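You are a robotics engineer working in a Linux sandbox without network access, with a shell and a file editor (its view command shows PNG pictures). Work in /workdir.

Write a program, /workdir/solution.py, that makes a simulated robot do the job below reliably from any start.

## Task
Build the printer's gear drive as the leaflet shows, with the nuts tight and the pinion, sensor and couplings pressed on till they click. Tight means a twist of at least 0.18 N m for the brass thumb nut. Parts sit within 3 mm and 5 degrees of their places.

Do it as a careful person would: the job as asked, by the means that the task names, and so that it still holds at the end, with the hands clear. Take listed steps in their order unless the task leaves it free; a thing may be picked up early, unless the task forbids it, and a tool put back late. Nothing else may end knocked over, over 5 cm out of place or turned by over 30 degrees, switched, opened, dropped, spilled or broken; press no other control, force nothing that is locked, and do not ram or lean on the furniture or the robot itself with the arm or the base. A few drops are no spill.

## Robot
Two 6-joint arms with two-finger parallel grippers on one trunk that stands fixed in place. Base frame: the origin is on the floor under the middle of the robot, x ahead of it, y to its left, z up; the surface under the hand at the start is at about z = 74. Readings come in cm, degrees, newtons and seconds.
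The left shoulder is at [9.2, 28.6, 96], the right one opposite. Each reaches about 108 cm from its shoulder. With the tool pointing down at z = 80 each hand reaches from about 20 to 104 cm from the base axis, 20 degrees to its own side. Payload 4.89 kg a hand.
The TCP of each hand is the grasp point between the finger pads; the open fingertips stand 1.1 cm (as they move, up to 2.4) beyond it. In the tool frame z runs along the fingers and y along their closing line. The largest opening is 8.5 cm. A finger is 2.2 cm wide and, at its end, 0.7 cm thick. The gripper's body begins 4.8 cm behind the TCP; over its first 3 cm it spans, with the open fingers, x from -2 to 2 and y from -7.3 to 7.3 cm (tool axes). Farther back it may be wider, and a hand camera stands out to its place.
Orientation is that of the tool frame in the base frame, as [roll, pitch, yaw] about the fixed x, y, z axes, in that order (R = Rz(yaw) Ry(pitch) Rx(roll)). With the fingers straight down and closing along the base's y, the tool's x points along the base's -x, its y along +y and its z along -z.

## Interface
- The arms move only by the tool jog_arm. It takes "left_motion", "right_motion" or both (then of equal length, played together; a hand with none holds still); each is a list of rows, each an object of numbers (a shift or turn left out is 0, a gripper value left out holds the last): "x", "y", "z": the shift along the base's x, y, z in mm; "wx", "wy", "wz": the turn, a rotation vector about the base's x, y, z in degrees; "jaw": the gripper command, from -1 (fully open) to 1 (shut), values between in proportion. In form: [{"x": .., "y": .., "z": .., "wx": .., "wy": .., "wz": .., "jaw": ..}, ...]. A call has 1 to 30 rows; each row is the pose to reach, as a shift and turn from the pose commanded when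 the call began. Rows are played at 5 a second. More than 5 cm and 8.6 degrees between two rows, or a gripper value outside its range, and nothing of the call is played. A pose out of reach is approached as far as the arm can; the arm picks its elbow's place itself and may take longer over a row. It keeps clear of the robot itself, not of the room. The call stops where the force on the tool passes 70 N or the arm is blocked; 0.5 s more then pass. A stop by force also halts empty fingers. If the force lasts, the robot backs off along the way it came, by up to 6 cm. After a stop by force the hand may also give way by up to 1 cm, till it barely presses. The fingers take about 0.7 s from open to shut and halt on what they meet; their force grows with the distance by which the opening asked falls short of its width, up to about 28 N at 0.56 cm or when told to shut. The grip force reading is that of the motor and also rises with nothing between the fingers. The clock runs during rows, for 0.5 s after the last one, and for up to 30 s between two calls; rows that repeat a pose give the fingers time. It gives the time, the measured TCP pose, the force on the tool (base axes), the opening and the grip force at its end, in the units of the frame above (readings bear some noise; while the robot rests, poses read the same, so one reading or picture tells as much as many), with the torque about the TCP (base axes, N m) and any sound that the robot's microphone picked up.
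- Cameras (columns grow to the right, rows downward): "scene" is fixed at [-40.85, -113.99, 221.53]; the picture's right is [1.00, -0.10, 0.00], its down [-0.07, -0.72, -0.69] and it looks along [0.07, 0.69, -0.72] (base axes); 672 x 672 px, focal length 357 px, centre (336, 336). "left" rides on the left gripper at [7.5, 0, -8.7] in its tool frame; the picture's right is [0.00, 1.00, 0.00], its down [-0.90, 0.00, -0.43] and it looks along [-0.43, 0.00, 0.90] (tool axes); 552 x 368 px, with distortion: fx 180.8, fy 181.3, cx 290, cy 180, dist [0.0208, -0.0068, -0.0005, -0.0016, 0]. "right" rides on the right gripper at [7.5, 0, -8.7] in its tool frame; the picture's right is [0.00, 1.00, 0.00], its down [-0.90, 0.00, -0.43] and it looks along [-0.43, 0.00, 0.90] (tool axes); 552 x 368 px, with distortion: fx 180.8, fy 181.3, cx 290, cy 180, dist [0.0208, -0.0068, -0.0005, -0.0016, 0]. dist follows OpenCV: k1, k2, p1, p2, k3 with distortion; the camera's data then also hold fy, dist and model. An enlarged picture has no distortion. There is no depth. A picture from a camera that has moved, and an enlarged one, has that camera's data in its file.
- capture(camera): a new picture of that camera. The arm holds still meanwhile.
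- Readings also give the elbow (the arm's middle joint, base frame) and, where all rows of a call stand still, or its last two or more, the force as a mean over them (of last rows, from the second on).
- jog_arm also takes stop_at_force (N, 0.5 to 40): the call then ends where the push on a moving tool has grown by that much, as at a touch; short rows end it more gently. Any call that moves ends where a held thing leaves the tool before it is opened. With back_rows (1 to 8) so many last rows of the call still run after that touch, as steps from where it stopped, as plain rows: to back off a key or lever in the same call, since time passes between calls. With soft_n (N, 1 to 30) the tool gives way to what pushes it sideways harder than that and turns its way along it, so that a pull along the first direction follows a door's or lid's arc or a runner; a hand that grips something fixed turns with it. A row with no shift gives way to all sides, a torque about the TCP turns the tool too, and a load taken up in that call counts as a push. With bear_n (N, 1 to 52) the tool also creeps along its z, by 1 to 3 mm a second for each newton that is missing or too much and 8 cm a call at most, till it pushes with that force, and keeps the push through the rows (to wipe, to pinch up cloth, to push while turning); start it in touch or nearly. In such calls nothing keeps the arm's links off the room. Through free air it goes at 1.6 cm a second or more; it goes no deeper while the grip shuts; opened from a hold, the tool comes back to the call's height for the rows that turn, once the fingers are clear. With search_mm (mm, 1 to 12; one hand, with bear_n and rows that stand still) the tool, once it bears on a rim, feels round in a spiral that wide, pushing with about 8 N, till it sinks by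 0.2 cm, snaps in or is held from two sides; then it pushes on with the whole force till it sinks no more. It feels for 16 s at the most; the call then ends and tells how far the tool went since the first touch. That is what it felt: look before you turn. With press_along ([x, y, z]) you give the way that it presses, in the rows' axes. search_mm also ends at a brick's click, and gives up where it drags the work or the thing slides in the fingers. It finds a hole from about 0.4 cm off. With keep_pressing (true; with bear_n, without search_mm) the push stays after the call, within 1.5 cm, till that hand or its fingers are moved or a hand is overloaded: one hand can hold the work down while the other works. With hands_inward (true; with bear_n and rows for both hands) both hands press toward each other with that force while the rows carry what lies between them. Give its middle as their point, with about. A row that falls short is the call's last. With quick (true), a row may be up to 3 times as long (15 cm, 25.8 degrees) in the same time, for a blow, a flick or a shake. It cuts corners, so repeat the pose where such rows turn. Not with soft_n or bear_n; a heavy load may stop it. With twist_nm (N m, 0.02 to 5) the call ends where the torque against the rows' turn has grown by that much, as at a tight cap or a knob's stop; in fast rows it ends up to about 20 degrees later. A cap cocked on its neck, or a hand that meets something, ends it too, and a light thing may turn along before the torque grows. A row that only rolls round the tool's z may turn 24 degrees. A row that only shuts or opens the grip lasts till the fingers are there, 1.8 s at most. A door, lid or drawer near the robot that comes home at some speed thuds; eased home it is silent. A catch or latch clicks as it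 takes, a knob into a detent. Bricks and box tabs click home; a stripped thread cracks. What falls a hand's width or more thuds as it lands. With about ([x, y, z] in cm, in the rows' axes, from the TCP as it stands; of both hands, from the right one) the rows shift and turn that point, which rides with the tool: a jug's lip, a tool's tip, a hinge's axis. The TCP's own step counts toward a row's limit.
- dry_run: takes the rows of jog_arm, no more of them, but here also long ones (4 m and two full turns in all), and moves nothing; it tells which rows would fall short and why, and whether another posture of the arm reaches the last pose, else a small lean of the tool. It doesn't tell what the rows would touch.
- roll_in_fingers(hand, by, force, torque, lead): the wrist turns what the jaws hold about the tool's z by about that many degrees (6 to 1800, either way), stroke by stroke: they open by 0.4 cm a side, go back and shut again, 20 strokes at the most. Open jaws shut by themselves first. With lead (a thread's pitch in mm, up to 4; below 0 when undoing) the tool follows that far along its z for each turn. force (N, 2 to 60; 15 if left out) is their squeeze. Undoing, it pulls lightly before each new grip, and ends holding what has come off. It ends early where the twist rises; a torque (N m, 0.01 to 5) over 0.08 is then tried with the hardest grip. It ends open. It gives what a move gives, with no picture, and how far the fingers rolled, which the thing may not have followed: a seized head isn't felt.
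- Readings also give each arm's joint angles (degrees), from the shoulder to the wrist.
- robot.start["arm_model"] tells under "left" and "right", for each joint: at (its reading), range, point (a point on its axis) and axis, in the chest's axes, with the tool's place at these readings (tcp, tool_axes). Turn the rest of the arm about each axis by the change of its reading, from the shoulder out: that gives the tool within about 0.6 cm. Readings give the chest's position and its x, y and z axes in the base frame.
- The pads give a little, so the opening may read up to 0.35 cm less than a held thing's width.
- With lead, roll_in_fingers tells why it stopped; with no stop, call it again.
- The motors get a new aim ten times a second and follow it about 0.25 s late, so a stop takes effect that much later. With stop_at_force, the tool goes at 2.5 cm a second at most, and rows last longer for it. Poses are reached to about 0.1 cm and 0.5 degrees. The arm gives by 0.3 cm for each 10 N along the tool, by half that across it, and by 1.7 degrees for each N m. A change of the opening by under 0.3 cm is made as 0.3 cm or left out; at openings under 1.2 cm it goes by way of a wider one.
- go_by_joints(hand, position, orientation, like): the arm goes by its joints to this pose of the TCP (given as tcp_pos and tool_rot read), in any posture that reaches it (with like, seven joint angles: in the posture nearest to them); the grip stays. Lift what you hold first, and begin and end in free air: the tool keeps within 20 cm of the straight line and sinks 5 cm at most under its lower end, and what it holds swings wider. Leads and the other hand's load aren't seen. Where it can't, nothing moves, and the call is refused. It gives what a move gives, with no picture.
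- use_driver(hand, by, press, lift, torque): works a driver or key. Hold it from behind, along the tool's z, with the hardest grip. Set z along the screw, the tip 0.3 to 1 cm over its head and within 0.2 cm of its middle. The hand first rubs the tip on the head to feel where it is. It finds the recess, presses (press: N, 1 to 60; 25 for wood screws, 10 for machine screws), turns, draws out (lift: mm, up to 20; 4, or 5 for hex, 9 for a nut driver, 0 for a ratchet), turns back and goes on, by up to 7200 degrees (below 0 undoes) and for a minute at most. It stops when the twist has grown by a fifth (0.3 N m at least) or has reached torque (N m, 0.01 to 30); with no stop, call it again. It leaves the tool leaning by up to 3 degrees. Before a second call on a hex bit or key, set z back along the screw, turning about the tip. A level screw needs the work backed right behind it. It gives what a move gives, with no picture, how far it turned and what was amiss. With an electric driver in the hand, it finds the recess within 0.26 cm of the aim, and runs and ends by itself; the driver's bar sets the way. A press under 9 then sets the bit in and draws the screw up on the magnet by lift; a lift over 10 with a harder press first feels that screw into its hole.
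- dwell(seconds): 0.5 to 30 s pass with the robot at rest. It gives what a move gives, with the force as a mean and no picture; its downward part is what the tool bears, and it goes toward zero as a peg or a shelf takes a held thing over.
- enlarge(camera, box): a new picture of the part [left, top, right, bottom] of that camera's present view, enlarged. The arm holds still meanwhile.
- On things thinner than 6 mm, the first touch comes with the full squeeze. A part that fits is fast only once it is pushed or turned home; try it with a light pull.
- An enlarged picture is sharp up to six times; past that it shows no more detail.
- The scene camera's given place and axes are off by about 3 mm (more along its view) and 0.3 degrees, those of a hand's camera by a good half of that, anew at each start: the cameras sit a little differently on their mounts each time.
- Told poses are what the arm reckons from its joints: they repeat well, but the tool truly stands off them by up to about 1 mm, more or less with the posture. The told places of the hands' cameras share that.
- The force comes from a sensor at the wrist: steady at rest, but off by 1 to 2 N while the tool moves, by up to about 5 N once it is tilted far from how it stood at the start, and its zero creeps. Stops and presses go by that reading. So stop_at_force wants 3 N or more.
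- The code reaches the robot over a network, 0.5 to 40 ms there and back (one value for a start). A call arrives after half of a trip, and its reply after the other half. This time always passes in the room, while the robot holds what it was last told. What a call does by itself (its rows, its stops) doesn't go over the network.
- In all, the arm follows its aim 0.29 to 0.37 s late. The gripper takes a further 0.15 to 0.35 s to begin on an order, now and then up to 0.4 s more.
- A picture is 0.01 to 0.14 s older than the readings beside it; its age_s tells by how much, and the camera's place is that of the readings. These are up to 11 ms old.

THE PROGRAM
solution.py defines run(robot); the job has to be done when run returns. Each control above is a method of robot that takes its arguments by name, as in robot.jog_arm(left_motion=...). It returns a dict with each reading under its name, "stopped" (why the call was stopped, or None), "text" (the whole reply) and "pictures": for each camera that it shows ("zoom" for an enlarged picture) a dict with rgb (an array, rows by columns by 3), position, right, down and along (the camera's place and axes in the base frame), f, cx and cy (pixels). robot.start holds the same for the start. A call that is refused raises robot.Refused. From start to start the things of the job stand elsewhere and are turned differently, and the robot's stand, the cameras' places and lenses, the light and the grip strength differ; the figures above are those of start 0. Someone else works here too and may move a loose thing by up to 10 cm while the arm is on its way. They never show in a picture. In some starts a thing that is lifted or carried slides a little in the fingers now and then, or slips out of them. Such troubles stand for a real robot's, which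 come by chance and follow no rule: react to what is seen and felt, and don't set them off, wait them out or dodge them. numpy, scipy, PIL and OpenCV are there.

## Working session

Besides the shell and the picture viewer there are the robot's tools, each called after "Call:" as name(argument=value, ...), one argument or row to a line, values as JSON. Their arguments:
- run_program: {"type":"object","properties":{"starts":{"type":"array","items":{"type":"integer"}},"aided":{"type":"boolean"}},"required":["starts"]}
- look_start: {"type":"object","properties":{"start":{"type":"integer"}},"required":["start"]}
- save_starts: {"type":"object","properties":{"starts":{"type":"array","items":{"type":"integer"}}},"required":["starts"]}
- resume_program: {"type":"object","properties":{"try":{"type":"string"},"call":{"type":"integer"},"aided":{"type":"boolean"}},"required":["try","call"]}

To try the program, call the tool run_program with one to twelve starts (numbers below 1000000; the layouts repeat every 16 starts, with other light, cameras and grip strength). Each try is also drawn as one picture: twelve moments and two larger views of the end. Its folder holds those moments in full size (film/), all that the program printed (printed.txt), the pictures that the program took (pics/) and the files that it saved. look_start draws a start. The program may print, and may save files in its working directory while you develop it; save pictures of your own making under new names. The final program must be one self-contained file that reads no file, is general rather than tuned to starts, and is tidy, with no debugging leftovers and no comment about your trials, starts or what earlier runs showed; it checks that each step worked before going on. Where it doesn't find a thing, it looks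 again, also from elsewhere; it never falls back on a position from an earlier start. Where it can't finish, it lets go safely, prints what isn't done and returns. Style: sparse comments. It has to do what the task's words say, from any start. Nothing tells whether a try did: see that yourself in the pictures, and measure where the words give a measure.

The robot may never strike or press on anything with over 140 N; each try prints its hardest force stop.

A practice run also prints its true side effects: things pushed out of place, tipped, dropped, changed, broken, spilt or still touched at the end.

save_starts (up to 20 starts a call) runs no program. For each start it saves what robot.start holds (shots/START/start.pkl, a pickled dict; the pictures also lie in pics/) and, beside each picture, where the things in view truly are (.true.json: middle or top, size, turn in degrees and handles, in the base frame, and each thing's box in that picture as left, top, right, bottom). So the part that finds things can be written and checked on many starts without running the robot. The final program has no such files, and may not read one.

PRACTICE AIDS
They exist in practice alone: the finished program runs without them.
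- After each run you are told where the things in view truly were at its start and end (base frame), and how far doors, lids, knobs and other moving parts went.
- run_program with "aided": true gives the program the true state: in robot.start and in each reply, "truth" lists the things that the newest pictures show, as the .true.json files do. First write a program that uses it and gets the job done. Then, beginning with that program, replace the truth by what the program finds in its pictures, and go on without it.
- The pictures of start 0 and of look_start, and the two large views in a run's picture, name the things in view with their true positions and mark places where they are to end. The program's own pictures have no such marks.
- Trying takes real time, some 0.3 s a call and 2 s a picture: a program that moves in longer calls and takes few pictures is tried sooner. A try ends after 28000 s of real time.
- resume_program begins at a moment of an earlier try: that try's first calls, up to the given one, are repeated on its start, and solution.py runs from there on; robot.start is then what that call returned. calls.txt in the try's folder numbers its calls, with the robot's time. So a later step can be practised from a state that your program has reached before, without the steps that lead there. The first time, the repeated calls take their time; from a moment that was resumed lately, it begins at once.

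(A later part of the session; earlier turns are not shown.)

View /workdir/tmp/last0.png

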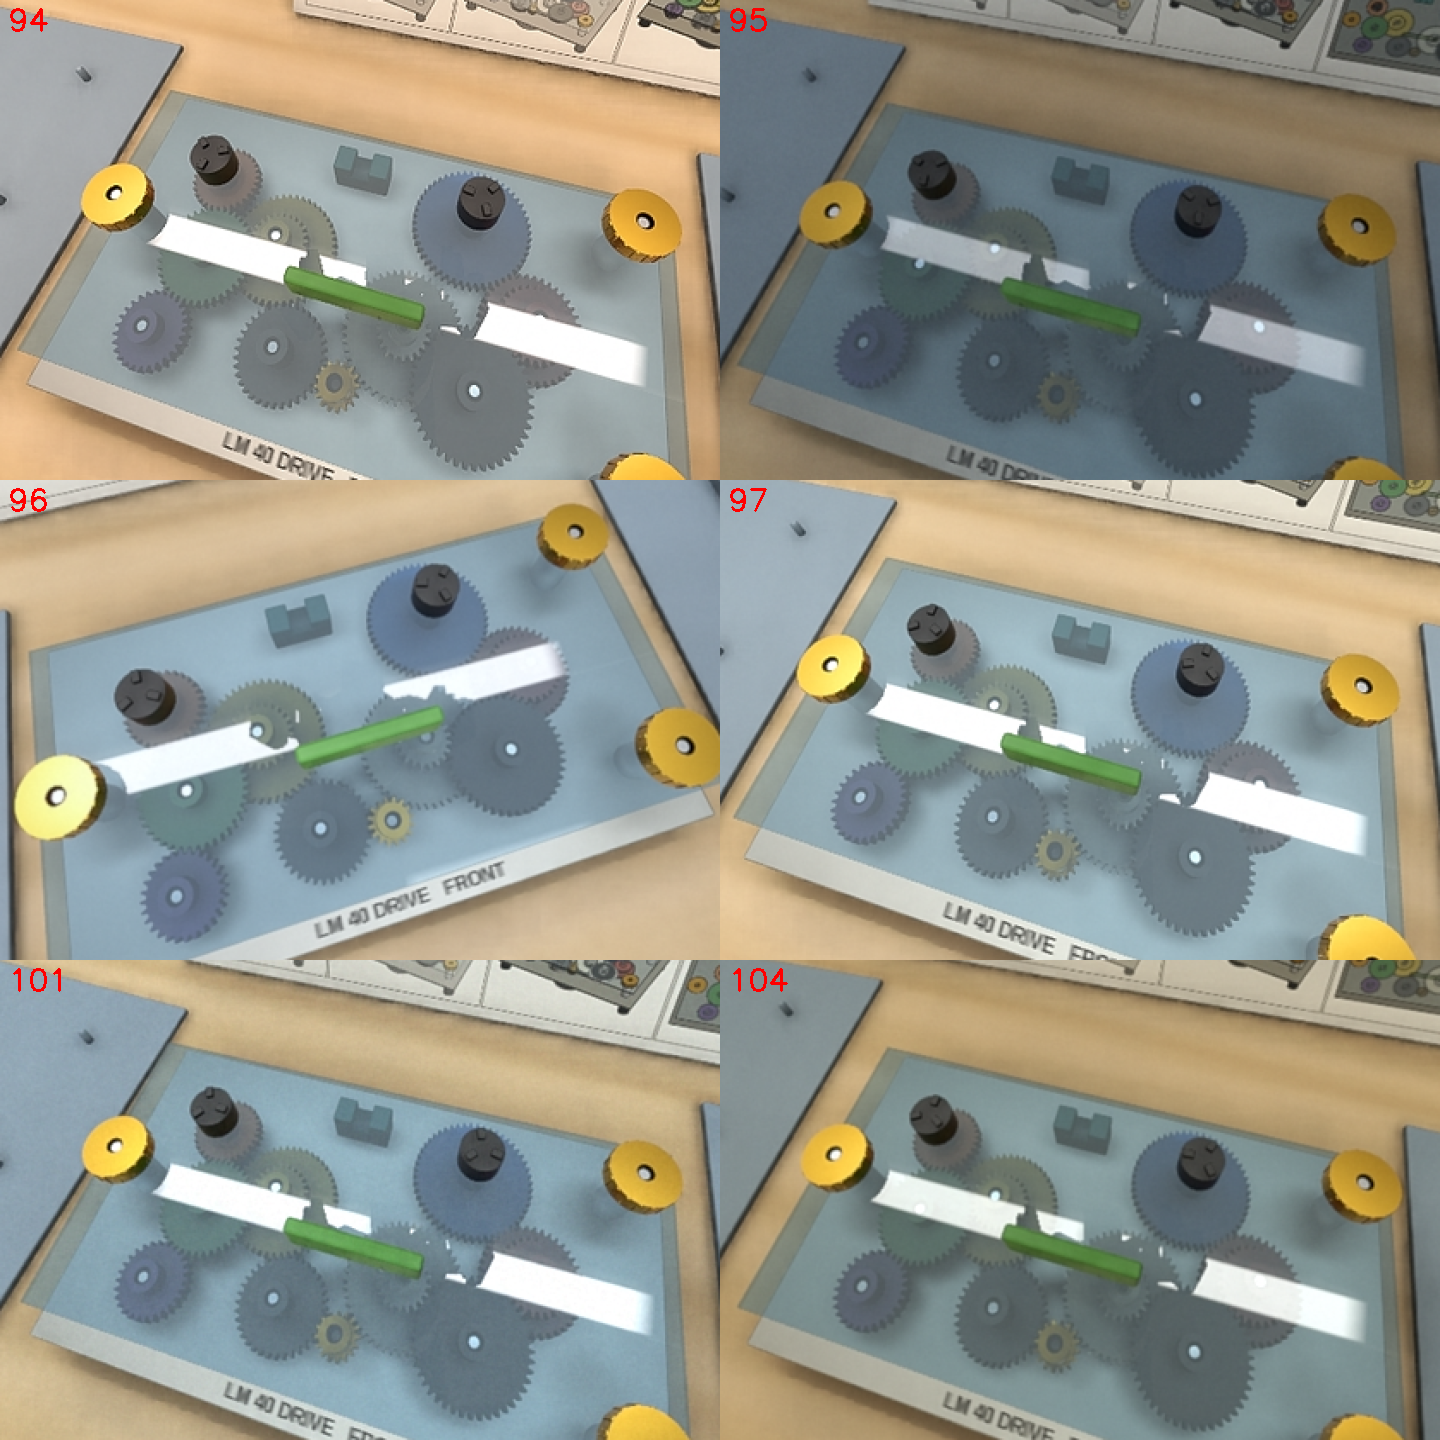

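View /workdir/tmp/last1.png

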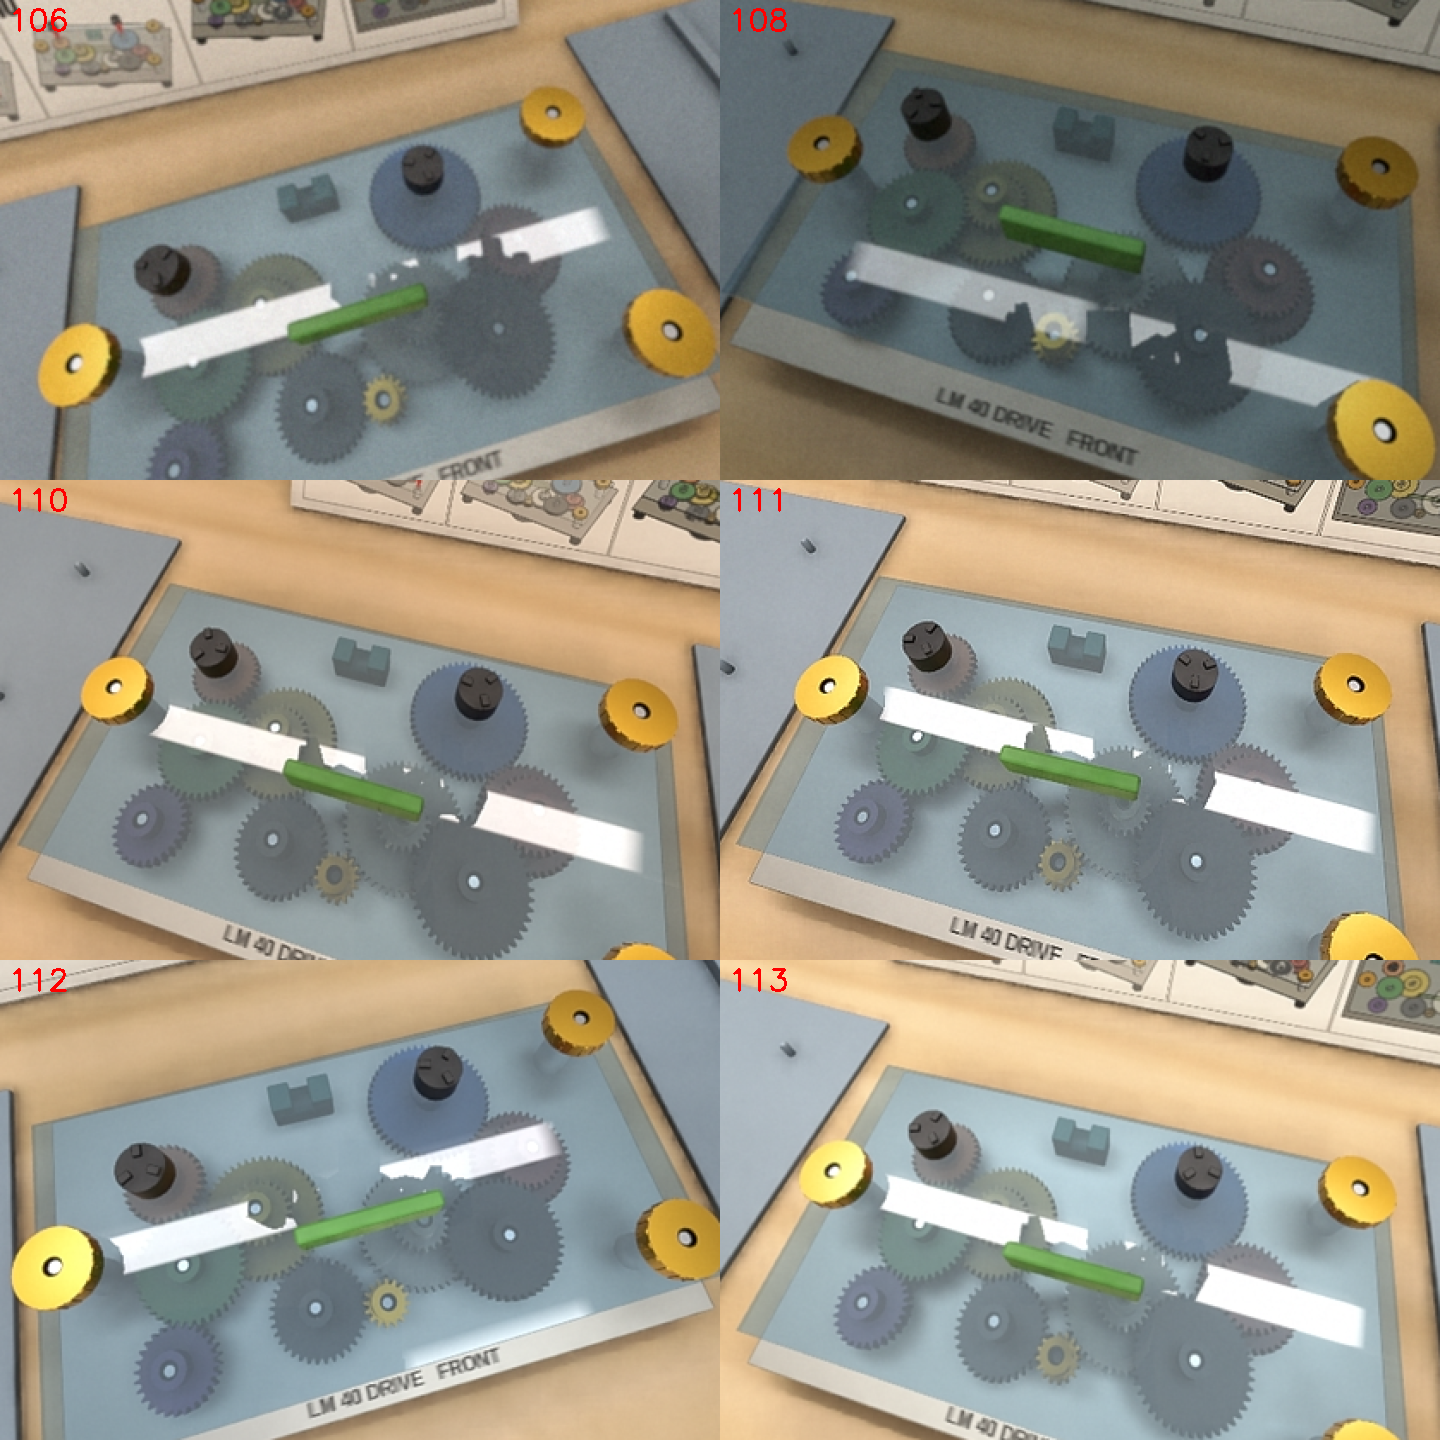

